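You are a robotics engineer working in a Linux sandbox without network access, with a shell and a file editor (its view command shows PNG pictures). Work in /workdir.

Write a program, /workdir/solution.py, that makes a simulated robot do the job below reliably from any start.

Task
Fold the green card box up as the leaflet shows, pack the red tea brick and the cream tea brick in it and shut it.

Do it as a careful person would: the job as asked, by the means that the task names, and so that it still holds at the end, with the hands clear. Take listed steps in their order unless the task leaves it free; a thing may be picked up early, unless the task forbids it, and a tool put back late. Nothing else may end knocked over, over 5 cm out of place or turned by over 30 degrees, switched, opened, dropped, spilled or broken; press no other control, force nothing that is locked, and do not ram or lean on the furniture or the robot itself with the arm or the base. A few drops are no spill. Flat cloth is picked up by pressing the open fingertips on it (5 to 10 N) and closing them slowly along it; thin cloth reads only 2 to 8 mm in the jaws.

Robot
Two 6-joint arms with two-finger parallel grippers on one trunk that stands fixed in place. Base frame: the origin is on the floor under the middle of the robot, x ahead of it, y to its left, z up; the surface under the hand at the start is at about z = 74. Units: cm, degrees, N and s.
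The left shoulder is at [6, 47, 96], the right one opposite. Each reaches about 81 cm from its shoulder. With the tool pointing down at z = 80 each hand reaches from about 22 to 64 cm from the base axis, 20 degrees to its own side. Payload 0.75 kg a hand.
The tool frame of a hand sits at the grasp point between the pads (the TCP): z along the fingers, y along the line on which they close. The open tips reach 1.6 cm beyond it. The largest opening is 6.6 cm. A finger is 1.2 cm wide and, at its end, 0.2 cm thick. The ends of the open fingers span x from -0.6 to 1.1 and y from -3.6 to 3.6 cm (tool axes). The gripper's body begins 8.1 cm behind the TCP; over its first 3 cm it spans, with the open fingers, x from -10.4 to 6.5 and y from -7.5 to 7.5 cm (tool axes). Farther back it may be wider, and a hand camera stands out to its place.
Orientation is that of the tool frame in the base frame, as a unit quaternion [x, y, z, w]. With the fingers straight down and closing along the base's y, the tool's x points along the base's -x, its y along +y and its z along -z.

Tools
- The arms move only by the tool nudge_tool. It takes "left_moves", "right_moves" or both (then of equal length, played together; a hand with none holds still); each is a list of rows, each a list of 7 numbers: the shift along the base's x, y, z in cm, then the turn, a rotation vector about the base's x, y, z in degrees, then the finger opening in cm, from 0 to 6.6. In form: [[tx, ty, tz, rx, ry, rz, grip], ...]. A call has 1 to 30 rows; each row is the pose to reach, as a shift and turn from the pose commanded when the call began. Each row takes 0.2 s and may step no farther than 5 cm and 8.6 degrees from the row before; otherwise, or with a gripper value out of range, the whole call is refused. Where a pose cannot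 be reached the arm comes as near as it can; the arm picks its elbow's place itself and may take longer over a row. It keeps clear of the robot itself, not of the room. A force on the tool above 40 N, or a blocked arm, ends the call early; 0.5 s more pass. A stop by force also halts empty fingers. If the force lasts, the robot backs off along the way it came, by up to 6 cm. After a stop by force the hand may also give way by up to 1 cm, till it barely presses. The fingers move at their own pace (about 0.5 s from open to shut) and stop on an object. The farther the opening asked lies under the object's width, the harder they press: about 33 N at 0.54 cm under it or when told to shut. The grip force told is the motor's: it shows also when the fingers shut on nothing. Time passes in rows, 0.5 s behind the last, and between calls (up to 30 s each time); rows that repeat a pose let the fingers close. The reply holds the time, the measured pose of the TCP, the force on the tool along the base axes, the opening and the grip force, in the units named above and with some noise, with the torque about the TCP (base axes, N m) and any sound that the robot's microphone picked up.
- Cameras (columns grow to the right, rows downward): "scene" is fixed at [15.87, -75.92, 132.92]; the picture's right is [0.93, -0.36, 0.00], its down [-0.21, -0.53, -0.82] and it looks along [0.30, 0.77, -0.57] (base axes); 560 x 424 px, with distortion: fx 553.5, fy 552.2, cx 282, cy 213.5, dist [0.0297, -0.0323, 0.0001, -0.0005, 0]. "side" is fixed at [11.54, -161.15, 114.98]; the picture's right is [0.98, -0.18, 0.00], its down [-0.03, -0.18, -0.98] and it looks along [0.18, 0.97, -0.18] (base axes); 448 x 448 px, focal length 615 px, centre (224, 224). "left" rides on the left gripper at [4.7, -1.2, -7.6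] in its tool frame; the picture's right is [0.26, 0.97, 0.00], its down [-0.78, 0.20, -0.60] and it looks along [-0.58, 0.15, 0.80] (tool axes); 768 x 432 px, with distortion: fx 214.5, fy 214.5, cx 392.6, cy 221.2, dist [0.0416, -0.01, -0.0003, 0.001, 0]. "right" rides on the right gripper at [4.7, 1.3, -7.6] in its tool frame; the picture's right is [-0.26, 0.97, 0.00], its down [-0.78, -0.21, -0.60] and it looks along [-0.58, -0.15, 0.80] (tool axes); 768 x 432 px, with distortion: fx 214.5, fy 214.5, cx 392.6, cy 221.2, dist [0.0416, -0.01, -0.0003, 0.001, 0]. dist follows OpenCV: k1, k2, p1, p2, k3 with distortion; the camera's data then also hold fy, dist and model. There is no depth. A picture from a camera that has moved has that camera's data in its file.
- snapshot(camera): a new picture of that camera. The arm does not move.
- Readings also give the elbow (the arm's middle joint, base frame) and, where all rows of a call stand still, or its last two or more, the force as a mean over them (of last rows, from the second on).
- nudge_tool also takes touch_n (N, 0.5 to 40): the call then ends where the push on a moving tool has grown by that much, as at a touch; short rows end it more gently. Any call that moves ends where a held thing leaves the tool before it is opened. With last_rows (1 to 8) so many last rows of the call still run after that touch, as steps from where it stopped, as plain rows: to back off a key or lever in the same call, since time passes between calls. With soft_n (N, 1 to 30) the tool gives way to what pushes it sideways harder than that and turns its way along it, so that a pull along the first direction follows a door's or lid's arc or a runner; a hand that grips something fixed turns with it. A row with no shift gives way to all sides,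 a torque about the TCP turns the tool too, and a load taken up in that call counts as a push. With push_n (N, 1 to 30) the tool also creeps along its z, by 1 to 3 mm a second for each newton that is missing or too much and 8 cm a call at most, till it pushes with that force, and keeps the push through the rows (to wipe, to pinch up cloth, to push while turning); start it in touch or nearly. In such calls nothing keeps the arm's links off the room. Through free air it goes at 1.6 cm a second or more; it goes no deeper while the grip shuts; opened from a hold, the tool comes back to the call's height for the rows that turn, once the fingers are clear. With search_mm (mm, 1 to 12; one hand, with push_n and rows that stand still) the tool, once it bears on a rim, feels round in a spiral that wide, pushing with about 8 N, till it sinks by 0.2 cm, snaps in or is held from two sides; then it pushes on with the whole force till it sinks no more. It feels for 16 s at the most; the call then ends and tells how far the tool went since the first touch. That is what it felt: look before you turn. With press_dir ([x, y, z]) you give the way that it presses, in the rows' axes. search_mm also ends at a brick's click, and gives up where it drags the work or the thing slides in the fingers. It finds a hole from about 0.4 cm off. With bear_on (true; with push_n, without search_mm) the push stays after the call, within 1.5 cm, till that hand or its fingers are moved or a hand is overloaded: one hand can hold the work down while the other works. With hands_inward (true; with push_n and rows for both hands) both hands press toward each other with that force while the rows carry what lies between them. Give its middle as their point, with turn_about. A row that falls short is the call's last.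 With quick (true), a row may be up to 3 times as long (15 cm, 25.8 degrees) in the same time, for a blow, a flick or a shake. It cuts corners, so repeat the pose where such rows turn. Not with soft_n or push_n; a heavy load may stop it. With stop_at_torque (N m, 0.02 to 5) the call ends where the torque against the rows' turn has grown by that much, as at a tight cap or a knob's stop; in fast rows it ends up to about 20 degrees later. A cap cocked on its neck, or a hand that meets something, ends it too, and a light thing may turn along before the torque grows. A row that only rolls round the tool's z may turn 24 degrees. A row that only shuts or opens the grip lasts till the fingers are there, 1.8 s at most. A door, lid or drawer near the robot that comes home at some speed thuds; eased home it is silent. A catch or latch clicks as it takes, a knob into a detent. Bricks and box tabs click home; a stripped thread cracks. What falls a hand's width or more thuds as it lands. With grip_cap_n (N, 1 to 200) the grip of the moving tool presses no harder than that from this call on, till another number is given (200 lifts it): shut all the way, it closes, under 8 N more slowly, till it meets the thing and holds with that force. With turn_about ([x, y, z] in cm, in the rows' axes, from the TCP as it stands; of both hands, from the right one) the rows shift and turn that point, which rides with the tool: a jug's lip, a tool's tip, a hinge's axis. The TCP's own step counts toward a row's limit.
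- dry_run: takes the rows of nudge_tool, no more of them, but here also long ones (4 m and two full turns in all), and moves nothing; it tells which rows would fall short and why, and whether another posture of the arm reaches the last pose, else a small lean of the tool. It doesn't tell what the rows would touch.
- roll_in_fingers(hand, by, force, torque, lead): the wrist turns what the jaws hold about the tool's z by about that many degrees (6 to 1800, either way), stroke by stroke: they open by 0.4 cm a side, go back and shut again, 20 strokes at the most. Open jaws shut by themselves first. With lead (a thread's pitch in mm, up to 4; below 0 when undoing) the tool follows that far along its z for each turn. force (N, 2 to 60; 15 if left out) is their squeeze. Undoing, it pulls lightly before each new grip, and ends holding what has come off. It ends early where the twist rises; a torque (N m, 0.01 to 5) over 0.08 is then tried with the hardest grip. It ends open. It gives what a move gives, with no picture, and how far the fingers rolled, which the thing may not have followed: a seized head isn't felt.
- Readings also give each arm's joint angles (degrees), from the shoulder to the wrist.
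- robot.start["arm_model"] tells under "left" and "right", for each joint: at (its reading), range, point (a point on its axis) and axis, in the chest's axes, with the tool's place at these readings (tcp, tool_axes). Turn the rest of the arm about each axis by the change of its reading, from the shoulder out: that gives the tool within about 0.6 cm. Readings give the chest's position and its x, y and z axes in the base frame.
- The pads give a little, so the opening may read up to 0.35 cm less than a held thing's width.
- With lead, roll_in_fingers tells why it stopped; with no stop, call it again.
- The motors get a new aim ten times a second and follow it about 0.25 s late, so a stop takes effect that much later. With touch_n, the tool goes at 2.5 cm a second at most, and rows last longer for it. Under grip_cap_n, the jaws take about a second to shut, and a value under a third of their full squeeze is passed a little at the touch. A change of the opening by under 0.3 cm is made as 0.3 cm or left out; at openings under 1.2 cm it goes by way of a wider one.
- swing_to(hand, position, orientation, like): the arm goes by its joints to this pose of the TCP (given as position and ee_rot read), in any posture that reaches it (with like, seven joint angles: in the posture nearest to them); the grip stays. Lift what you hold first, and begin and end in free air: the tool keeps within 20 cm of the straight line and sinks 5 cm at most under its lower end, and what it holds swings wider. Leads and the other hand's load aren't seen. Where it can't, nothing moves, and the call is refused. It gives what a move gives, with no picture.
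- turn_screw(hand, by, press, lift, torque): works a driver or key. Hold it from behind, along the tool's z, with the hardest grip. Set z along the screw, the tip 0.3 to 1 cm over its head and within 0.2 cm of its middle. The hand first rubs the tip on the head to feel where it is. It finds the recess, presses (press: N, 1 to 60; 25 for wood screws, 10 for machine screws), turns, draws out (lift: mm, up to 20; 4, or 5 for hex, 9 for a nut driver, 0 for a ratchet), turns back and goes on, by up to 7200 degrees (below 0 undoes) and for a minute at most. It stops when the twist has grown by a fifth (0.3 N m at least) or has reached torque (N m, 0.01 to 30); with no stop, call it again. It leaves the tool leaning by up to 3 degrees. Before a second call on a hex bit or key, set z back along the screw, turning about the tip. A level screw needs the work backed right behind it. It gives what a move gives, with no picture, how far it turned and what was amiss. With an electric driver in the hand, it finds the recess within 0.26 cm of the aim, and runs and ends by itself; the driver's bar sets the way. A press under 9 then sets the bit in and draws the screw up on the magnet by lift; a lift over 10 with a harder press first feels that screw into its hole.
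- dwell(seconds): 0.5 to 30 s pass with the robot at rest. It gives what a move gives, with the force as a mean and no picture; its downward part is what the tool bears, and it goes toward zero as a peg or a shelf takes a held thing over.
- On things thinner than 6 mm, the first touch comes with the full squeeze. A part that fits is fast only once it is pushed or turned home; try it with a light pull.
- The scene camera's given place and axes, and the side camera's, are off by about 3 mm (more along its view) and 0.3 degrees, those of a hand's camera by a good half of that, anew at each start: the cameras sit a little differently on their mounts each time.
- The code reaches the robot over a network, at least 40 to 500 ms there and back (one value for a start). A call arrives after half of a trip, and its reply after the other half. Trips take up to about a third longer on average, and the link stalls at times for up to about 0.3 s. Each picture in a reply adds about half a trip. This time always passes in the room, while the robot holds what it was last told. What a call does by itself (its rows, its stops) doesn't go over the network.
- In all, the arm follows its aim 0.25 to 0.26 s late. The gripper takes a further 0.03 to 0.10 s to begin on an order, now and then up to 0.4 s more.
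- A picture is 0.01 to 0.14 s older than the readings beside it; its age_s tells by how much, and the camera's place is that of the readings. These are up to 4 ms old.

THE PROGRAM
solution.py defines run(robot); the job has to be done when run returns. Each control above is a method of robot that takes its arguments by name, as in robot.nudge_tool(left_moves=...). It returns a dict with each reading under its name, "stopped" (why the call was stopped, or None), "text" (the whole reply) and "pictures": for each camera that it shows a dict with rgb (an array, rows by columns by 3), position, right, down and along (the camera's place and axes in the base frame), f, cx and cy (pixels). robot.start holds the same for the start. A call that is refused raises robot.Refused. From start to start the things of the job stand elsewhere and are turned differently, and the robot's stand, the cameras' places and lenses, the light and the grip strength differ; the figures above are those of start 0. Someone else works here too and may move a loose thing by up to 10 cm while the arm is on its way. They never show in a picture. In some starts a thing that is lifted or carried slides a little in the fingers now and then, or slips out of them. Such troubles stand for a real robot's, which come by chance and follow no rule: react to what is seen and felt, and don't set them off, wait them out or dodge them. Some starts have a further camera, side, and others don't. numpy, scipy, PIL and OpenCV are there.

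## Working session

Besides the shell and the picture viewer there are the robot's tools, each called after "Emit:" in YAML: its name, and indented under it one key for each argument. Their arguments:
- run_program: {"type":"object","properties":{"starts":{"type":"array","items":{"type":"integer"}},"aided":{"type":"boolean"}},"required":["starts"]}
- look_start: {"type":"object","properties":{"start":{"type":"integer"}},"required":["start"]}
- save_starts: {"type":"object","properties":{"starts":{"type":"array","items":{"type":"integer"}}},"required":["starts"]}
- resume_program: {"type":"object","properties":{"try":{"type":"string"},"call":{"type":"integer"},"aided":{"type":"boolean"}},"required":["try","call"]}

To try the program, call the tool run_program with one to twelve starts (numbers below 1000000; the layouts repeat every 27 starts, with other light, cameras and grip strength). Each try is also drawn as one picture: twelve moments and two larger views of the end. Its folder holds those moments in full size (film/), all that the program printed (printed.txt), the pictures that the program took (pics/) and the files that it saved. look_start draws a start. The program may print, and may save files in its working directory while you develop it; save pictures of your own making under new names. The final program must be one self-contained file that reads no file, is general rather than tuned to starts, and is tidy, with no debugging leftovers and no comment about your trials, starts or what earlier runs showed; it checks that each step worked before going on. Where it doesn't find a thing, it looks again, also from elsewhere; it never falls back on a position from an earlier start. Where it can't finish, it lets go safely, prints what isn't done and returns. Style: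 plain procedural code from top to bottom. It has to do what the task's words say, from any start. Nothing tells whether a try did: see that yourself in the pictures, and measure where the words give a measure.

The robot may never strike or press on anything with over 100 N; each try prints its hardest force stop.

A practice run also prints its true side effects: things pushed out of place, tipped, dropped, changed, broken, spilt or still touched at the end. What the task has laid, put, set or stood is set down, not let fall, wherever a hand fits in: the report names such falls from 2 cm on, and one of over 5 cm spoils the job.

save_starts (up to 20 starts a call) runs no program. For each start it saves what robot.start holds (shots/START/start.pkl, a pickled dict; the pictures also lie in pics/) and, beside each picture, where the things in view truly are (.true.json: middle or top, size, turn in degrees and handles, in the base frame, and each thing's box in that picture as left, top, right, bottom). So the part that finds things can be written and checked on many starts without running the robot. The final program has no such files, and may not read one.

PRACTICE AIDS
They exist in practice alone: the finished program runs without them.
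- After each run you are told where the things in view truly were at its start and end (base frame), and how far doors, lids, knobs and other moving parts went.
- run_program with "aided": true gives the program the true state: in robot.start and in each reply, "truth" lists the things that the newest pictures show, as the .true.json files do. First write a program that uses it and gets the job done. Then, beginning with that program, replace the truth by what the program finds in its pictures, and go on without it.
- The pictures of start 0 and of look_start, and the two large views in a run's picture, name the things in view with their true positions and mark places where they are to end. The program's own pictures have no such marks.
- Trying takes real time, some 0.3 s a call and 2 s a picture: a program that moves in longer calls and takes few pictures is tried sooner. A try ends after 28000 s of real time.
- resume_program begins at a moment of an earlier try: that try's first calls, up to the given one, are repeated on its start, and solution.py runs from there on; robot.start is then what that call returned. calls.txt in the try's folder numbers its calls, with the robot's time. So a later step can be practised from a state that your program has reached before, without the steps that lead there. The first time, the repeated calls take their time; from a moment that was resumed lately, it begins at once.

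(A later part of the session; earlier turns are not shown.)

```bash
cd /workdir && cat src/65_carry.py src/80_lid.py src/90_run.py; cat dev/h.py
```

```text
# ---------------------------------------------------------------- moving the box

USUAL = np.array([40, 7, -55.0])  # a pose of the box at which both arms reach it well
STANDS = np.array(block(range(32, 53, 2), range(-5, 20, 2), range(-105, -34, 5)), float)


def apart(a, b):
    """How unlike two poses of the box are, in cm."""
    return np.linalg.norm((np.array(a) - b) * [1, 1, 0.22], axis=-1)


def with_box_at(pose, function, *arguments):
    """What a function would give if the box stood at another pose."""
    own = X[:3].copy()
    X[:3] = pose
    result = function(*arguments)
    X[:3] = own
    return result


def footing():
    """What the box has to spare toward other things, the table's edge and the robot's stand."""
    points = outline_points(X)[::4]
    return min(gap_to_things(points) - 1.5, on_table(at(-4.5, 0, 0)) - 4, points[:, 0].min() - 12,
               points[points[:, 2] > TABLE + 3, 0].min(initial=99) - PLATE[0] - 1.5)


def route(goal):
    """Poses through which the box can slide to a goal without touching anything, if there are such."""
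    start, least = X[:3].copy(), min(footing(), 0) - 0.1
    f = np.linspace(0, 1, int(max(np.linalg.norm((goal - start)[:2]) / 1.5, abs(goal[2] - start[2]) / 5)) + 3)[:, None]
    for aside in sorted(block((0, -3, 3, -7, 7), (0, -3, 3, -7, 7), (0, -12, 12)), key=lambda aside: apart(aside, 0)):
        poses = start + (goal - start) * f + np.sin(np.pi * f) * aside
        if all(with_box_at(pose, footing) > least for pose in poses):
            return poses


def on_side(name, style, radius=2.1, grip=0.0):
    return astride(name, style, X[ANGLE[name]], radius, grip)


def plan_slide(poses):
    """The room there is for sliding the box through some poses, and the style, hand and side that have most."""
    poses = poses[np.linspace(0, len(poses) - 1, 6).astype(int)]
    plans = [(*best_style(hand, lambda style: [with_box_at(pose, on_side, name, style) for pose in poses]), hand, name)
             for hand in HANDS for name in ('side-', 'side+') if X[ANGLE[name]] > 60]
    return max(plans, key=lambda plan: plan[0])


def slide(goal):
    """Takes the box by a raised side and slides it toward a goal, as far as one grip allows."""
    poses = route(goal)
    while poses is not None and len(poses) > 2 and plan_slide(poses)[0] < 0:
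        poses = poses[:-2]
    if poses is None or len(poses) < 3:
        raise GiveUp('the box cannot be moved to where the hands reach it')
    _, style, hand, name = plan_slide(poses)
    print(f'slide {X[:3]} -> {poses[-1]} {hand} {name} {style}')  # dev
    park(other(hand))
    approach(hand, lambda: on_side(name, style, 7.5, 2.6))
    poses = poses + np.linspace(1, 0, len(poses))[:, None] * (X[:3] - poses[0])
    go(hand, *on_side(name, style, 5.2, 2.6))
    settle(hand, 0.3)
    go(hand, *on_side(name, style, grip=2.6))
    go(hand, grip=0)
    follow(hand, [with_box_at(pose, on_side, name, style) for pose in poses[1:]])
    X[:3] = poses[-1]
    go(hand, grip=2.6)
    go(hand, *on_side(name, style, 7.5, 2.6), pace=2.0)
    look(hand)


def best_pressing(spot, goal):
    """The room there is for pressing on a spot and drawing it to a goal, the two tool poses, and the hand."""
    plans = []
    for hand, tilt, roll in itertools.product(HANDS, range(0, 41, 4), (0, 160, -160)):
        M = leaning(own_way(hand, spot), tilt, roll)
        way = [(p - M @ TIP + EZ * corner((1, tilt)), M, 2.5) for p in (spot, goal)]
        plans.append((min(room(hand, way + [drawn_back(way[0], 2, 4)]), 1.5) - 0.01 * tilt, way, hand))
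    return max(plans, key=lambda plan: plan[0])


def drag(hand, way):
    """Presses the fingertips on a flat thing and draws it along."""
    park(other(hand))
    travel(hand, *drawn_back(way[0], 2, 4))
    ARM[hand]['spot'] = TIP
    go(hand, *way[0], push=-EZ * 7)
    go(hand, *way[1], push=-EZ * 7 + unit(way[1][0] - way[0][0]) * 2, pace=1.0)
    go(hand, push=(0, 0, 0), rest=0)
    go(hand, *drawn_back(way[1], 2, 4))


def drag_card(need):
    """Draws the card, which has no raised side yet, to a place near by where a step has more room, if there is one."""
    best, way, spot = min(need() + 0.4, 1.1) if need() > 0 else -np.inf, None, at(-3, 0, CARD)
    least = min(footing(), 0.5) - 0.1
    for step in sorted(np.array(block(range(-14, 15, 2), range(-14, 15, 2), [0])), key=np.linalg.norm)[1:]:
        cost = 0.03 * np.linalg.norm(step)
        if 1.1 - cost > best and all(with_box_at(X[:3] + step * f, footing) > least for f in (0.5, 1)):
            there = min(with_box_at(X[:3] + step, need), 1.1)
            if there - cost > max(best, -0.3):
                spare, pressed, hand = best_pressing(spot, spot + step * 1.1)
                if spare > 0:
                    best, way = there - cost, (hand, pressed, step)
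    if way:
        print(f'drag card {way[2]} {way[0]}')  # dev
        drag(*way[:2])
        X[:3] += way[2]
        doubt(slice(0, 3), (1, 1, 3))
        look(way[0], False)
    return bool(way)


def arrange(need, usual, leeway=np.inf):
    """Unless a step has room as it is, moves the box to a pose where it has, as near as can be to the usual one."""
    for _ in range(5):
        if max(X[ANGLE['side+']], X[ANGLE['side-']]) <= 60:
            if drag_card(need):
                continue
            break
        spare = need()
        best, goal = (min(spare + 0.3, 1) - 0.06 * max(apart(X[:3], usual) - leeway, 0) if spare > 0 else -np.inf), None
        for pose in STANDS[np.argsort(apart(STANDS, usual))]:
            cost = 0.15 + 0.06 * apart(pose, usual)
            if 1 - cost <= best:
                break
            if apart(pose, X[:3]) > 2.5 and with_box_at(pose, footing) > 0.5:
                there = with_box_at(pose, need)
                if there > 0.3 and min(there, 1) - cost > best and route(pose) is not None:
                    best, goal = min(there, 1) - cost, pose
        if goal is None:
            break
        slide(goal)
    if need() < 0:
        raise GiveUp('there is no place for the box where the hands have room')
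# ---------------------------------------------------------------- shutting the lid

LID_POSE = (45, 8, -68)


def cupping(flip, back, lid, away=0.0, ahead=0.0, grip=6.6):
    """Tool pose with one fingertip on the lid's outer face, at its end while it is low, and the other behind the box."""
    end = on_panel('lid', (-23.8, 0), dict(back=back, lid=lid))[0]
    lean = np.interp(back + lid, (45, 100, 160, 180), (25, 40, 40, 32))
    depth = np.interp(back + lid, (72, 100, 150), (2.5, 7.3, 8.6))
    M, (cos, sin) = across(toward(1, 0, 0), lean, (flip, 0)), ray(max(back + lid, 113 - lean))
    tip = end + toward(cos, 0, -sin) * depth - toward(sin, 0, cos) * (CARD / 2 + 0.15 + away)
    tip[2] = max(tip[2], TABLE + 0.6 + grip * np.sin(lean * RAD))
    return tip + toward(ahead, 0, 0) - M @ tip_of(flip, grip), M, grip


def cupping_way(flip):
    return [cupping(flip, back, lid) for back, lid in ((24, 0), (70, 8), (90, 12), (90, 70), (90, 90))]


def push_back_up(flip):
    """Gets behind the lid and pushes till the back wall stands."""
    hand, back, lid = 'left', X[ANGLE['back']] - 4, max(X[ANGLE['lid']], 0)
    approach(hand, lambda: drawn_back(cupping(flip, back, lid, 2.0), 0, 9))
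    go(hand, *cupping(flip, back, lid, 2.0))
    ARM[hand]['spot'] = tip_of(flip, 6.6)
    follow(hand, [cupping(flip, back + (92 - back) * f, lid + 12 * f, ahead=0.8 * f) for f in np.linspace(0, 1, 14)])
    note(hand, 'back up', 'lid')  # dev


def before_front(M, u, h):
    """Tool pose with the shut fingertips at a place in the box's middle plane."""
    return at(u, 0, h) - M @ TIP, M, 0.0


def plan_shut():
    """The room there is for shutting the lid, the left hand's way round, and the right hand's axes."""
    spare, flip = best_flip(cupping_way)
    if spare < 0:
        return spare, None, None
    card = np.vstack([raised_card(dict(back=90, lid=lid)) for lid in range(20, 91, 10)])
    best = (-np.inf, None)
    for skew, tilt, roll in itertools.product((0, 20, 40, 60, 80), (18, 26, 34, 42), (0, 45, -45, 90, -90, 135, -135)):
        M = leaning(own_way('right', at(8, 0, 0)) + skew, tilt, roll)
        way = [before_front(M, 7.7, 0.4), before_front(M, 6.1, 6.8)]
        most = min(1.5 if abs(roll) > 90 else 0.1, margin('right', way + [drawn_back(way[0], 6)]) / 2 - 1) - 0.005 * tilt
        if most > best[0]:
            there = min(most, gap_to_hand(way[0], card, False) - 1, room('right', way[:1], cupping_way(flip)[3:]))
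            best = (there, M) if there > best[0] else best
    return min(spare, best[0] + 0.4, on_table(at(10, 0, 0))), flip, best[1]


def stand_before(M):
    """Brings the right fingertips up to the front wall and plants them there as a stop."""
    follow('right', [before_front(M, 9.6, 1.3), before_front(M, 7.6, 1.3)], pace=1.0)
    settle('right', 0.2)
    ARM['right']['spot'] = TIP
    go('right', *before_front(M, 7.6, 0.4), push=-EZ * 11)


def flap_height():
    """How high the edge of the flap hangs over the front wall, as the right camera shows it."""
    expect({'back': 89}, 2)
    expect({'lid': 66}, 10)
    expect({'flap': 60}, 5.5)
    doubt(slice(0, 3), (0.7, 0.7, 1.5))
    found = update(take('right'))
    report('right', found)  # dev
    return on_panel('flap', (-27, 0))[0][2] - TABLE if found else 6.5


def tuck_flap(flip, M):
    """The right hand bends the flap in while the left brings the lid down. Tells whether the flap stayed in."""
    go('right', push=(0, 0, 0))
    follow('right', [before_front(M, 10.5, 2), before_front(M, 9.5, 7.6)])
    settle('right', 0.2)
    lid, edge = 68, flap_height()
    for _ in range(3):
        if abs(edge - 6.5) > 0.5:
            lid += np.clip(4 * (edge - 6.5), -7, 7)
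            go('left', *cupping(flip, 90, lid, grip=5.2))
            edge = flap_height()
    note('right', f'beside {lid:.0f} edge {edge:.1f}', 'lid')  # dev
    edge = np.clip(edge, 5.3, 7.5)
    for u, h, force in ((7.6, edge + 1.0, 1), (6.8, edge + 0.6, 4), (6.1, edge + 0.2, 5)):
        go('left', push=toward(2 + 0.8 * force, 0, -3), rest=0)
        go('right', *before_front(M, u, h), push=toward(-force, 0, -1), pace=0.5)
    note('right', f'pushed {local(fingertip("right",0))}', 'lid')  # dev
    for h, more in ((min(edge - 0.5, 6.0), 5), (5.2, 10)):
        go('right', *before_front(M, 6.1, h), push=toward(-5, 0, -3), pace=0.5)
        go('left', *cupping(flip, 90, lid + more, grip=5.0), push=toward(5, 0, -5))
    go('left', push=toward(5, 0, -8))
    note('right', f'down {local(fingertip("right",0))}', 'lid')  # dev
    stayed = (fingertip('right', 0) - at(6.25, 0, 0)) @ toward(1, 0, 0) < 0
    go('right', *before_front(M, 8, 6), push=(0, 0, 0), pace=0.5)
    note('right', 'off', 'lid')  # dev
    return stayed


def is_tucked():
    """Whether the right camera shows the lid down as far as it comes with the flap inside the wall."""
    expect({'back': 88}, 3)
    expect({'lid': 80, 'flap': 82}, 10)
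    doubt(slice(0, 3), (0.5, 0.5, 1))
    found = update(take('right'))
    report('right', found)  # dev
    return found and X[ANGLE['back']] + X[ANGLE['lid']] > 163


def shut():
    """With the right hand before the box as a stop, pushes the lid up and over, tucks the flap in and presses it home."""
    arrange(lambda: plan_shut()[0], LID_POSE, 3)
    _, flip, M = plan_shut()
    park('left')
    approach('right', lambda: drawn_back(before_front(M, 9.6, 1.3), 3, 5))
    stand_before(M)
    stop, start = fingertip('right', 0), max(X[ANGLE['lid']], 0) + 14
    try:
        push_back_up(flip)
        X[:2] += toward((fingertip('right', 0) - stop) @ toward(1, 0, 0), 0, 0)[:2]
        print('stop gave', local(stop), local(fingertip('right', 0)))  # dev
        follow('left', [cupping(flip, 90, lid, ahead=0.5) for lid in np.linspace(min(start, 68), 68, 8)],
               pace=1.0, push=toward(2, 0, -4))
        go('left', *cupping(flip, 90, 68, grip=5.2))
        NOW['tucks'] += 1
        if not (tuck_flap(flip, M) and is_tucked()) and NOW['tucks'] % 3:
            raise Jam('the flap has not gone in')
        go('right', *before_front(M, 10.5, 5.5))
        stand_before(M)
        for lid, force in ((85, 8), (90, 12), (92, 20)):
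            go('left', *cupping(flip, 90, lid, grip=5.2), push=toward(4, 0, -force))
        note('right', 'pressed', 'lid')  # dev
        NOW['robot'].dwell(seconds=10)
        go('left', push=(0, 0, 0))
        shift('left', toward(-0.5, 0, 1.5), pace=0.3)
        go('left', *drawn_back(cupping(flip, 60, 50, 2.0), 0, 5))
    finally:
        expect({'back': 55, 'lid': 55}, 8)
    unpin('right')
    park('left')
    park('right')
    see_lid()


def see_lid():
    """Tells a shut lid from one that has sprung open by which of the two fits a picture better."""
    travel('left', *next(viewpoints('left', at(-3, 0, 0), 30)))
    view = take('left')
    doubt(slice(0, 3), (0.5, 0.5, 1.5))
    known, results = (X.copy(), COV.copy()), []
    for back, lid, flap, spread in ((87, 94, 85, 3), (86, 76, 75, 5), (55, 55, 70, 8)):
        X[:], COV[:] = known
        expect({'lid': lid, 'flap': flap}, spread)
        expect({'back': back}, 1.5 if back > 80 else spread)
        results.append(match(view, X, COV))
    print('see_lid', [(round(merit(r)), r[0][[ANGLE['back'], ANGLE['lid']]].round()) for r in results])  # dev
    found = accept(max(results, key=merit))
    report('left', found)  # dev
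    if not found:
        look('left', False)


def is_shut():
    return X[ANGLE['back']] > 80 and X[ANGLE['back']] + X[ANGLE['lid']] > 173
# ---------------------------------------------------------------- the job

def run(robot):
    """Goes through the leaflet's steps; each one checks that it has worked."""
    begin(robot)
    steps = [('find the things', survey), ('make room', clear_ground), ('fold the sides up', fold_sides),
             ('fold the ears in', fold_ears), ('make the front wall', fold_front),
             ('raise the back wall', lambda: till(lambda: X[ANGLE['back']] > 38, raise_back, 4, 'the back wall is not up')),
             ('fold the wings and the flap in', fold_lid_edges),
             ('pack the red brick', lambda: pack_brick('red')), ('pack the cream brick', lambda: pack_brick('cream')),
             ('shut the lid', lambda: till(is_shut, shut, 7, 'the lid does not stay shut'))]
    steps = dev_steps(steps)  # dev
    try:
        while steps:
            mark(steps[0][0])  # dev
            steps[0][1]()
            del steps[0]
    except (GiveUp, Jam, robot.Refused, np.linalg.LinAlgError) as trouble:
        print(f'Stopped: {trouble}. Not done: {", ".join(name for name, _ in steps)}.')
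    back_off()
"""dev harness: loads src/*.py into one namespace"""
import sys,glob,pickle,time; sys.path.insert(0,'/workdir/dev')
for _f in sorted(glob.glob('/workdir/src/*.py')): exec(compile(open(_f).read(),_f,'exec'))
from rec import Rec,read,unpack,pack
import lib
np.set_printoptions(precision=2,suppress=True,linewidth=200)
TN={'front':'front wall','top':'wall top','inner':'inner wall','back':'back wall','lid':'lid','flap':'lid flap'}
for m,w in (('+','right'),('-','left')): TN.update({'side'+m:w+' side','front ear'+m:w+' front ear','back ear'+m:w+' back ear','wing'+m:w+' lid wing'})
SHORT={n:n.replace('front ear','fe').replace('back ear','be').replace('side','s').replace('wing','w') for n in NAMES}
def true_state(truth,x=None):
    """box state from truth (nan where not listed)"""
    th=lib.tstate(truth); s=np.full(17,np.nan)
    for n,t in TN.items():
        if t in th: s[ANGLE[n]]=th[t]['now']
    P=[(PANELS[n][1],th[TN[n]]['pivot']) for n in ('front','back','side+','side-') if TN[n] in th]
    if '' in th: P.append(((0,0),th['']['centre']))
    if len(P)>=2:
        a=np.array([complex(*p[0]) for p in P]); b=np.array([complex(*p[1][:2]) for p in P])
        r=((b-b.mean())*(a-a.mean()).conj()).sum(); r/=abs(r); c=b.mean()-r*a.mean(); s[:3]=c.real,c.imag,np.degrees(np.angle(r))
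    return s,(th['']['tilt'],th['']['centre'][2]) if '' in th else None
def fmt(s): return f"({s[0]:.2f},{s[1]:.2f},{s[2]:.1f}) "+' '.join(f"{SHORT[n]}={s[ANGLE[n]]:.0f}" for n in NAMES[1:] if abs(s[ANGLE[n]])>=1.5)
def peek(tag='',cams=('scene',),use=False):
    s=np.full(17,np.nan); t=None
    for c in cams:
        r=NOW['robot'].snapshot(camera=c); s1,t1=true_state(r['truth']); s=np.where(np.isnan(s),s1,s); t=t or t1
    print(f"#{NOW['robot'].n} {tag} TRUE",fmt(s),'' if t is None or (t[0]==0 and t[1]<74.25) else f'tilt {t}')
    if use: X[:17]=np.where(np.isnan(s),X[:17],s)
    return s
def local(p): return turn(EZ*X[2]).T@(p-at(0,0,0))
def tell(h,tag=''):
    p,M=tool(h); a=aimed(h); B=turn(EZ*X[2]).T; r=NOW['reply']
    print(f"#{NOW['robot'].n} {tag} {h[0]} tcp {local(p)} miss {B@(p-a[0])} rot {(B@turn_of(M@a[1].T)).round(1)} F {(B@r[h+'_ft_force']).round(0)} g {r[h+'_grip_width']} {r[h+'_finger_force']}",r['stopped'] or '')
def draw(view,state,sc=1):
    im=cv2.resize(np.ascontiguousarray(view['rgb'][:,:,::-1]),None,fx=sc,fy=sc,interpolation=cv2.INTER_CUBIC); m=cv2.resize(view['hidden'],None,fx=sc,fy=sc)
    im[(m>0)&(cv2.erode(m,np.ones((3,3),'u1'))==0)]=(255,128,0)
    _,pix,nor,_=edges_in_view(view,state,np.ones(len(NAMES),bool))
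    if len(pix):
        off,found=find_edges(view,pix,nor,np.full(len(pix),3.0))
        for p,ok in zip((pix+0.5)*sc-0.5,found&(abs(off)<1.2)): cv2.circle(im,(int(p[0]*16),int(p[1]*16)),16,(255,0,255) if ok else (0,0,255),-1,cv2.LINE_AA,4)
    return im
import copy
def snap_state(): return copy.deepcopy((X,COV.astype('f8'),ARM,{k:(pack(v) if k=='reply' else v) for k,v in NOW.items() if k not in ('robot','view','views','floor')},BRICKS))
def set_state(st):
    X[:],COV[:]=st[:2]
    for h in HANDS: ARM[h].clear(); ARM[h].update({'unsure':np.eye(6)*0.2,**copy.deepcopy(st[2][h])})
    NOW.update(copy.deepcopy(st[3])); NOW.setdefault('floor',np.array([[-99.,0]])); NOW.setdefault('locked',set()); BRICKS.clear(); BRICKS.update(copy.deepcopy(st[4]) if st[4:] else {})
def mark(name):
    n=NOW['robot'].n; print(f'== mark {name} call {n}')
    with open('marks.pkl','ab') as f: pickle.dump((name,n,snap_state()),f)
def restore(robot,run,name):
    _,n,st=[m for m in read(run,'marks.pkl') if (m[0]==name if isinstance(name,str) else m[1]<=name)][-1]
    n=n if isinstance(name,str) else name
    set_state(st); NOW['robot']=Rec(robot,n)
_send=send
def ang(name,cam='left'):
    r=NOW['robot'].snapshot(camera=cam); s=true_state(r['truth'])[0]; X[:17]=np.where(np.isnan(s),X[:17],s); return s[ANGLE[name]]
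def note(hand,text,name=None):
    if name:
        r=NOW['robot'].snapshot(camera=hand); t=true_state(r['truth'])[0]; text+=" is "+"/".join(f"{t[ANGLE[n]]:.0f}" for n in (('front','top','inner') if name=='inner' else (name,)))
    print(f"#{NOW['robot'].n}",text)
def heard(): return [l for l in NOW['reply']['text'].split('\n') if any(w in l for w in ('sound','click','hear','thud','micro'))]
def offline(run,name):
    _,n,st=[m for m in read(run,'marks.pkl') if (m[0]==name if isinstance(name,str) else m[1]<=name)][-1]; set_state(st)

# ---- new dev hooks
def send(*a,**k):
    try: _send(*a,**k)
    finally:
        with open('marks.pkl','ab') as f: pickle.dump((NOW['robot'].n,NOW['robot'].n,snap_state()),f)

def report(hand,found):
    tr=NOW['robot'].last.get('truth'); m,n=NOW['fit']; out=f"#{NOW['robot'].n} {hand[0]} {'ok' if found else 'MISS'} {m.sum():.0f}/{n.sum():.0f}"
    if NOW.get('unmet') and found: out+=' unmet '+','.join(SHORT[k] for k in NOW['unmet'])
    if unknown(): out+=' unk '+','.join(SHORT[k] for k in unknown())
    if tr:
        s,t=true_state(tr); d=X[:17]-s; d[2]=wrap(d[2])
        out+=f" d({d[0]:.1f},{d[1]:.1f},{d[2]:.1f}) "+' '.join(f"{SHORT[k]}={s[ANGLE[k]]:.0f}"+(f"[{X[ANGLE[k]]:.0f}]" if abs(d[ANGLE[k]])>2.5 else '') for k in NAMES[1:] if abs(s[ANGLE[k]])>=2 or abs(d[ANGLE[k]])>2.5)
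        if t and (t[0]>0 or t[1]>74.25): out+=f' tilt {t}'
    else: out+=' '+fmt(X)
    print(out)
def report_brick(colour,score,place):
    tr=[t for t in NOW['robot'].last.get('truth',[]) if t['name']=='tea brick']; out=f"#{NOW['robot'].n} brick {colour} {score:.2f} {np.array(place).round(1)}"
    if tr:
        t=min(tr,key=lambda t:np.hypot(t['centre'][0]-place[0],t['centre'][1]-place[1])); out+=f" d({place[0]-t['centre'][0]:.1f},{place[1]-t['centre'][1]:.1f},{(place[2]-t['yaw']+90)%180-90:.0f})"
    print(out)
def note(hand,text,name=None):
    if name and 'truth' in NOW['robot'].start:
        r=NOW['robot'].snapshot(camera=hand); t,tl=true_state(r['truth']); text+=" is "+"/".join(f"{t[ANGLE[n]]:.0f}" for n in {'inner':WALL,'lid':('back','lid','flap')}.get(name,(name,)))
        if tl and tl[0]>2: text+=f' tilt {tl[0]}'
    print(f"#{NOW['robot'].n}",text)
DEV={}
def dev_steps(steps):
    if 'resume' in DEV: restore(NOW['robot'].rb,*DEV['resume'])
    if 'then' in DEV: DEV['then']()
    names=[n for n,_ in steps]; find=lambda w:[k for k,n in enumerate(names) if w in n][0]
    return steps[find(DEV.get('first','find')):find(DEV.get('last','shut'))+1]

# ---- quiet logging: everything goes to log.txt in the try's folder when run on the robot
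import builtins,os
_seen={}
def print(*a,**k):
    if 'robot' in NOW and hasattr(NOW['robot'],'rb') and not DEV.get('loud'):
        with open('log.txt','a') as f: builtins.print(*a,file=f,**k)
        if str(a[0]).startswith('Stopped'): builtins.print(*a)
    else: builtins.print(*a,**k)
def report(hand,found):
    tr=NOW['robot'].last.get('truth'); m,n=NOW['fit']; out=f"#{NOW['robot'].n} {hand[0]} {'' if found else 'MISS '}{m.sum():.0f}/{n.sum():.0f}"
    if NOW.get('unmet') and found: out+=' unmet '+','.join(SHORT[k] for k in NOW['unmet'])
    if unknown(): out+=' unk '+','.join(SHORT[k] for k in unknown())
    s,t=true_state(tr) if tr else (X[:17].copy(),None)
    d=X[:17]-s; d[2]=wrap(d[2])
    if tr and np.abs((d[:3]-_seen.get('d',0))*[1,1,0.3]).max()>0.2: out+=f" d({d[0]:.1f},{d[1]:.1f},{d[2]:.1f})"; _seen['d']=d[:3]
    if apart(X[:3],_seen.get('pose',0))>0.7: out+=f" at({X[0]:.1f},{X[1]:.1f},{X[2]:.0f})"; _seen['pose']=X[:3].copy()
    for k in NAMES[1:]:
        now=np.array([s[ANGLE[k]],X[ANGLE[k]]])
        if not np.isnan(now[0]) and np.abs(now-_seen.get(k,0)).max()>2.5:
            out+=f" {SHORT[k]}={now[0]:.0f}"+(f"[{now[1]:.0f}]" if abs(now[0]-now[1])>2.5 else ''); _seen[k]=now
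    if t and (t[0]>1 or t[1]>74.3): out+=f' tilt {t}'
    print(out)
```

```bash
cd /workdir; cat dev/wrap.py; cat dev/ed.py dev/trace.py dev/pp.py; diff -r dev/src_v10 dev/src_v11
```

```text
import sys; sys.path.insert(0,'/workdir/dev')
import h
def run(robot): h.run(h.Rec(robot))
def sub(f,a,b,n=1):
    f='/workdir/src/'+f.removesuffix('.py')+'.py'; s=open(f).read(); assert a in s,(f,a); open(f,'w').write(s.replace(a,b) if n==0 else s.replace(a,b,n))
def cut(f,a,b,new):
    f='/workdir/src/'+f.removesuffix('.py')+'.py'; s=open(f).read(); i=s.index(a); j=s.index(b,i+1) if b else len(s); open(f,'w').write(s[:i]+new+s[j:])
import sys; sys.path.insert(0,'/workdir/dev')
import h; from h import *
# trace.py RUN hand first last : fingertips after each move
run,hand,a,b=sys.argv[1],sys.argv[2],int(sys.argv[3]),int(sys.argv[4])
for name,n,st in read(run,'marks.pkl'):
    if a<=n<=b and not isinstance(name,str):
        set_state(st); r=NOW['reply']; B=turn(EZ*X[2]).T; p,M=tool(hand); am=aimed(hand)
        print(n,'tips',local(fingertip(hand,1)),local(fingertip(hand,-1)),'miss',B@(p-am[0]),'push',(B@ARM[hand]['push']).round(0),'F',(B@r[hand+'_ft_force']).round(0),'g',r[hand+'_grip_width'],(r['stopped'] or '')[:30])
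import sys,glob,cv2,numpy as np,os
# pp.py RUN_START cols n n n ...
r=sys.argv[1].split('_'); d=glob.glob(f'/workdir/runs/{int(r[0]):03d}_start'+(r[1] if r[1:] else '*'))[0]; c=int(sys.argv[2]); ims=[]
for n in sys.argv[3:]:
    f=glob.glob(d+f'/pics/{int(n):03d}_*.png')[0]; im=cv2.imread(f); im=im[:,96:672] if im.shape[1]==768 else im
    im=cv2.resize(im,(1280//c,960//c),interpolation=cv2.INTER_AREA); cv2.putText(im,os.path.basename(f)[:-4],(4,14),0,0.5,(0,255,255),1); ims.append(im)
while len(ims)%c: ims.append(0*ims[0])
cv2.imwrite('/workdir/v.png',np.vstack([np.hstack(ims[i:i+c]) for i in range(0,len(ims),c)]))
diff -r dev/src_v10/70_front.py dev/src_v11/70_front.py
183c183
<     """Squeezes the double wall and strokes the inner one down till the tabs click into their slots."""
---
>     """Squeezes the double wall and strokes the inner one down till the tabs click. Gives the wall's thickness."""
189c189,190
<         if opening(hand) < 0.3:
---
>         thickness = opening(hand)
>         if thickness < 0.3:
199a201,209
>     return thickness
> 
> 
> def stays_up():
>     """Whether the front wall stands upright by itself, as it does only with its tabs in their slots."""
>     expect({'front': 75, 'top': 75}, 14)
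>     expect({'inner': 80})
>     look('right')
>     return X[ANGLE['front']] > 85 and 'front' not in unknown()
213c223
<     latch(style)
---
>     flat = latch(style) < 4 * CARD
215c225,226
<     if NOW['clicks'] >= 2:
---
>     doubt(slice(0, 3), (0.7, 0.7, 2))
>     if NOW['clicks'] >= 2 or (stays_up() and flat):
218,219c229
<     doubt(slice(0, 3), (0.7, 0.7, 2))
<     look('right')
---
>         look('right')
225c235
<     till(lambda: NOW['clicks'] >= 2, make_front, 4, 'the front wall is not locked')
---
>     till(lambda: NOW['locked'], make_front, 4, 'the front wall is not locked')
```

```bash
cd /workdir && ls runs | tail -30; cat runs/096_start185/printed.txt | head -100; ls runs/096_start185/pics | head -100 | tr '\n' ' '
```

```text
089_start134
090_start134
091_start134
092_start134
093_start162
093_start164
093_start165
093_start167
093_start168
093_start170
093_start171
093_start172
093_start173
093_start175
093_start176
093_start178
094_start180
094_start185
094_start186
094_start190
094_start193
094_start196
094_start201
094_start204
094_start206
094_start208
094_start210
094_start215
095_start185
096_start185
== mark raise the back wall call 396
slide [ 40.39   5.45 -52.92] -> [ 40.   3. -85.] left side- (-1, 0)
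#399 l 165/190 d(-0.2,0.1,0.5) at(40.5,5.5,-53) front=89 top=80[83] inner=99 s+=88 be+=87 s-=88 fe-=90 be-=87
#406 l 151/183 at(40.1,3.1,-84)
#409 r 114/121 fe+=90
#414 l 98/113 d(-0.1,0.3,0.7)
#416 tipped 14.0 is -1/0/0 tilt 14
#419 lowered is nan/8/1
#421 back up is 90/13/1
#427 l 188/223 d(-0.1,0.1,0.7) at(40.8,2.8,-84) back=46[49] lid=3[0]
== mark fold the wings and the flap in call 427
#431 r 76/100
#435 l 109/160
#443 roll wing+ got 0.19->0.22 want 135 miss [-0.1   0.09 -0.06] is 133
#450 l 125/174 back=46 lid=0 w+=79
#455 l 123/157
#461 roll wing+ got 4.19->1.47 want 163 miss [-0.14  0.44  0.12] is 142
#468 l 162/220 d(-0.3,0.1,0.3) at(39.5,2.2,-80) back=44 w+=90
#471 r 66/82
#475 l 95/125
#480 roll wing+ got 3.9->0.99 want 163 miss [-0.06  0.17  0.04] is 90
#487 l 152/199 at(38.6,1.8,-74)
#490 r 59/67
#494 l 75/97
#501 roll wing+ got 3.9->1.15 want 163 miss [0.03 0.45 0.44] is 138
#508 l 149/190 at(37.9,1.3,-68)
slide [ 37.92   1.29 -68.  ] -> [ 40.   3. -85.] left side- (-1, 0)
#511 l 139/166
#518 l 164/186 at(39.9,3.0,-85)
#521 r 86/109
#525 l 128/206 d(-0.2,0.4,-0.2)
#531 roll wing- got 0.19->0.26 want 135 miss [-0.28 -0.5  -0.21] is 130
#538 l 116/174 d(-0.5,0.2,-0.1) back=46 flap=-5[-0] w-=78
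#543 l 173/236 d(0.0,-0.4,0.4) at(40.6,2.2,-85)
#549 roll wing- got 4.16->1.09 want 163 miss [ 0.17 -0.22  0.31] is 155
#556 l 238/310 flap=-2 w-=93
#559 r 92/115 d(-0.1,0.1,0.5) at(40.7,2.7,-88)
#563 l 116/140 d(-0.1,-0.2,0.7)
#572 roll flap got 0.19->2.34 want 114 miss [-0.16  0.29  0.23] is 55
#579 l 88/133 at(40.1,3.0,-86) lid=8[0] flap=28[44]
#584 l MISS 126/247
#586 l 133/206 unmet w+ d(-0.2,0.0,0.5)
#588 l 107/130
#598 roll flap got 0.0->2.37 want 120 miss [-0.04 -0.05  0.05] is 114
#605 l 152/196 back=35[40] flap=65
444_right.json 444_right.png 447_left.json 447_left.png 454_left.json 454_left.png 457_right.json 457_right.png 462_left.json 462_left.png 464_left.json 464_left.png 468_left.json 468_left.png 470_left.json 470_left.png 476_left.json 476_left.png 480_right.json 480_right.png 485_left.json 485_left.png 493_left.json 493_left.png 500_left.json 500_left.png 506_left.json 506_left.png 512_left.json 512_left.png 519_left.json 519_left.png 523_right.json 523_right.png 527_left.json 527_left.png 532_left.json 532_left.png 539_left.json 539_left.png 542_right.json 542_right.png 547_left.json 547_left.png 554_left.json 554_left.png 561_left.json 561_left.png 565_left.json 565_left.png 572_left.json 572_left.png 575_right.json 575_right.png 579_left.json 579_left.png 585_left.json 585_left.png 593_left.json 593_left.png 598_left.json 598_left.png 604_left.json 604_left.png 611_left.json 611_left.png 614_right.json 614_right.png 619_left.json 619_left.png 628_left.json 628_left.png 635_left.json 635_left.png 640_left.json 640_left.png 642_left.json 642_left.png 645_left.json 645_left.png 655_left.json 655_left.png 662_left.json 662_left.png 
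```

```bash
cd /workdir && python3 dev/pp.py 96_185 3 614 619 628 635 640 642 645 655 662 && python3 dev/trace.py 96_185 left 563 600
```

```text
564 tips [-25.63  -0.01  16.57] [-23.91  -0.01  18.29] miss [-0.12 -0.01 -0.32] push [0. 0. 0.] F [-1.  1.  2.] g 2.43 
565 tips [-25.47  -0.    16.9 ] [-23.76   0.    18.63] miss [ 0.02 -0.    0.01] push [0. 0. 0.] F [-1.  0.  2.] g 2.43 
566 tips [-21.05   0.03  12.55] [-19.34   0.02  14.28] miss [0.04 0.03 0.03] push [0. 0. 0.] F [-1. -3.  2.] g 2.43 
567 tips [-20.2    0.08  13.39] [-20.07   0.08  13.53] miss [0.1  0.08 0.07] push [0. 0. 0.] F [-2. -4.  1.] g 0.19 
568 tips [-17.37   0.23  13.4 ] [-15.44   0.26  12.39] miss [-0.15  0.24  0.53] push [0. 0. 0.] F [-6. -5.  3.] g 2.18 
569 tips [-17.59   0.27  13.23] [-15.61   0.29  12.17] miss [-0.33  0.27  0.33] push [0. 0. 0.] F [-8. -3.  7.] g 2.24 
570 tips [-17.56   0.26  13.18] [-15.54   0.27  12.09] miss [-0.28  0.27  0.25] push [0. 0. 0.] F [-11.  -4.  10.] g 2.3 
571 tips [-17.46   0.29  13.15] [-15.39   0.3   12.05] miss [-0.16  0.29  0.23] push [0. 0. 0.] F [-11.  -3.  11.] g 2.34 
574 tips [-17.46  -0.92  13.26] [-15.94  -0.94  12.67] miss [ 1.44 -0.94 -0.82] push [0. 0. 0.] F [8. 5. 0.] g 1.63 
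575 tips [-18.03  -0.96  13.38] [-15.95  -1.01  12.56] miss [ 1.15 -0.98 -0.82] push [0. 0. 0.] F [ 5.  3. -2.] g 2.24 
576 tips [-14.84  -0.65  21.68] [-12.51  -0.69  20.76] miss [ 1.03 -0.66 -0.89] push [0. 0. 0.] F [-6. -5. -1.] g 2.5 
577 tips [-14.82  -0.64  21.69] [-12.49  -0.68  20.77] miss [ 1.05 -0.65 -0.88] push [0. 0. 0.] F [-5. -4. -2.] g 2.5 
578 tips [-14.8   -0.64  21.69] [-12.47  -0.68  20.77] miss [ 1.07 -0.65 -0.88] push [0. 0. 0.] F [-5. -4. -1.] g 2.5 
580 tips [-32.44  -6.28  25.25] [-27.12 -10.17  25.25] miss [ 0.07 -0.04 -0.01] push [0. 0. 0.] F [2. 3. 2.] g 6.59 
581 tips [-32.49  -6.32  25.23] [-27.17 -10.21  25.21] miss [ 0.03 -0.08 -0.04] push [0. 0. 0.] F [2. 3. 1.] g 6.59 
582 tips [-32.5   -6.33  25.22] [-27.18 -10.22  25.2 ] miss [ 0.02 -0.09 -0.05] push [0. 0. 0.] F [3. 2. 1.] g 6.59 
583 tips [-17.93   0.12  22.82] [-20.23   0.11  22.79] miss [ 0.03  0.12 -0.12] push [0. 0. 0.] F [-4. -2. -1.] g 2.3 
585 tips [-7.12 -0.73 19.7 ] [-3.62 -6.08 19.69] miss [-0.2   0.01 -0.11] push [0. 0. 0.] F [-6. -4. -0.] g 6.4 
587 tips [-3.56  4.54 14.86] [-9.27  2.59 12.73] miss [ 0.05 -0.04 -0.12] push [0. 0. 0.] F [ 5.  5. -0.] g 6.4 
589 tips [-18.53  -0.02  22.73] [-20.99  -0.01  22.57] miss [ 0.09 -0.02 -0.01] push [0. 0. 0.] F [4. 4. 0.] g 2.46 
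590 tips [-18.47   0.09  19.69] [-20.93   0.09  19.55] miss [-0.02  0.09 -0.25] push [0. 0. 0.] F [-0. -0.  1.] g 2.46 
591 tips [-18.51   0.05  20.01] [-20.97   0.04  19.84] miss [-0.08  0.04  0.06] push [0. 0. 0.] F [0. 1. 3.] g 2.46 
592 tips [-18.29   0.12  14.06] [-20.65   0.1   13.89] miss [-0.21  0.11  0.29] push [0. 0. 0.] F [-4. -1.  6.] g 2.37 
593 tips [-19.58   0.08  13.71] [-19.58   0.08  13.71] miss [-0.31  0.08  0.03] push [0. 0. 0.] F [-3.  0.  3.] g 0.0 
594 tips [-15.54   0.12  11.69] [-17.64   0.11  12.8 ] miss [-0.24  0.12  0.33] push [0. 0. 0.] F [-6. -4.  3.] g 2.37 
595 tips [-15.44   0.14  11.31] [-17.53   0.13  12.42] miss [-0.13  0.14 -0.05] push [0. 0. 0.] F [-6. -3.  1.] g 2.37 
596 tips [-15.13   0.1   11.33] [-17.23   0.1   12.43] miss [ 0.17  0.1  -0.03] push [0. 0. 0.] F [-4. -1.  3.] g 2.37 
597 tips [-15.36  -0.04  11.41] [-17.45  -0.05  12.53] miss [-0.04 -0.05  0.05] push [0. 0. 0.] F [-7. -4.  2.] g 2.37 
600 tips [-18.21  -0.29  13.55] [-18.4   -0.29  13.64] miss [ 0.05 -0.29  0.08] push [0. 0. 0.] F [4. 3. 2.] g 0.22 
```

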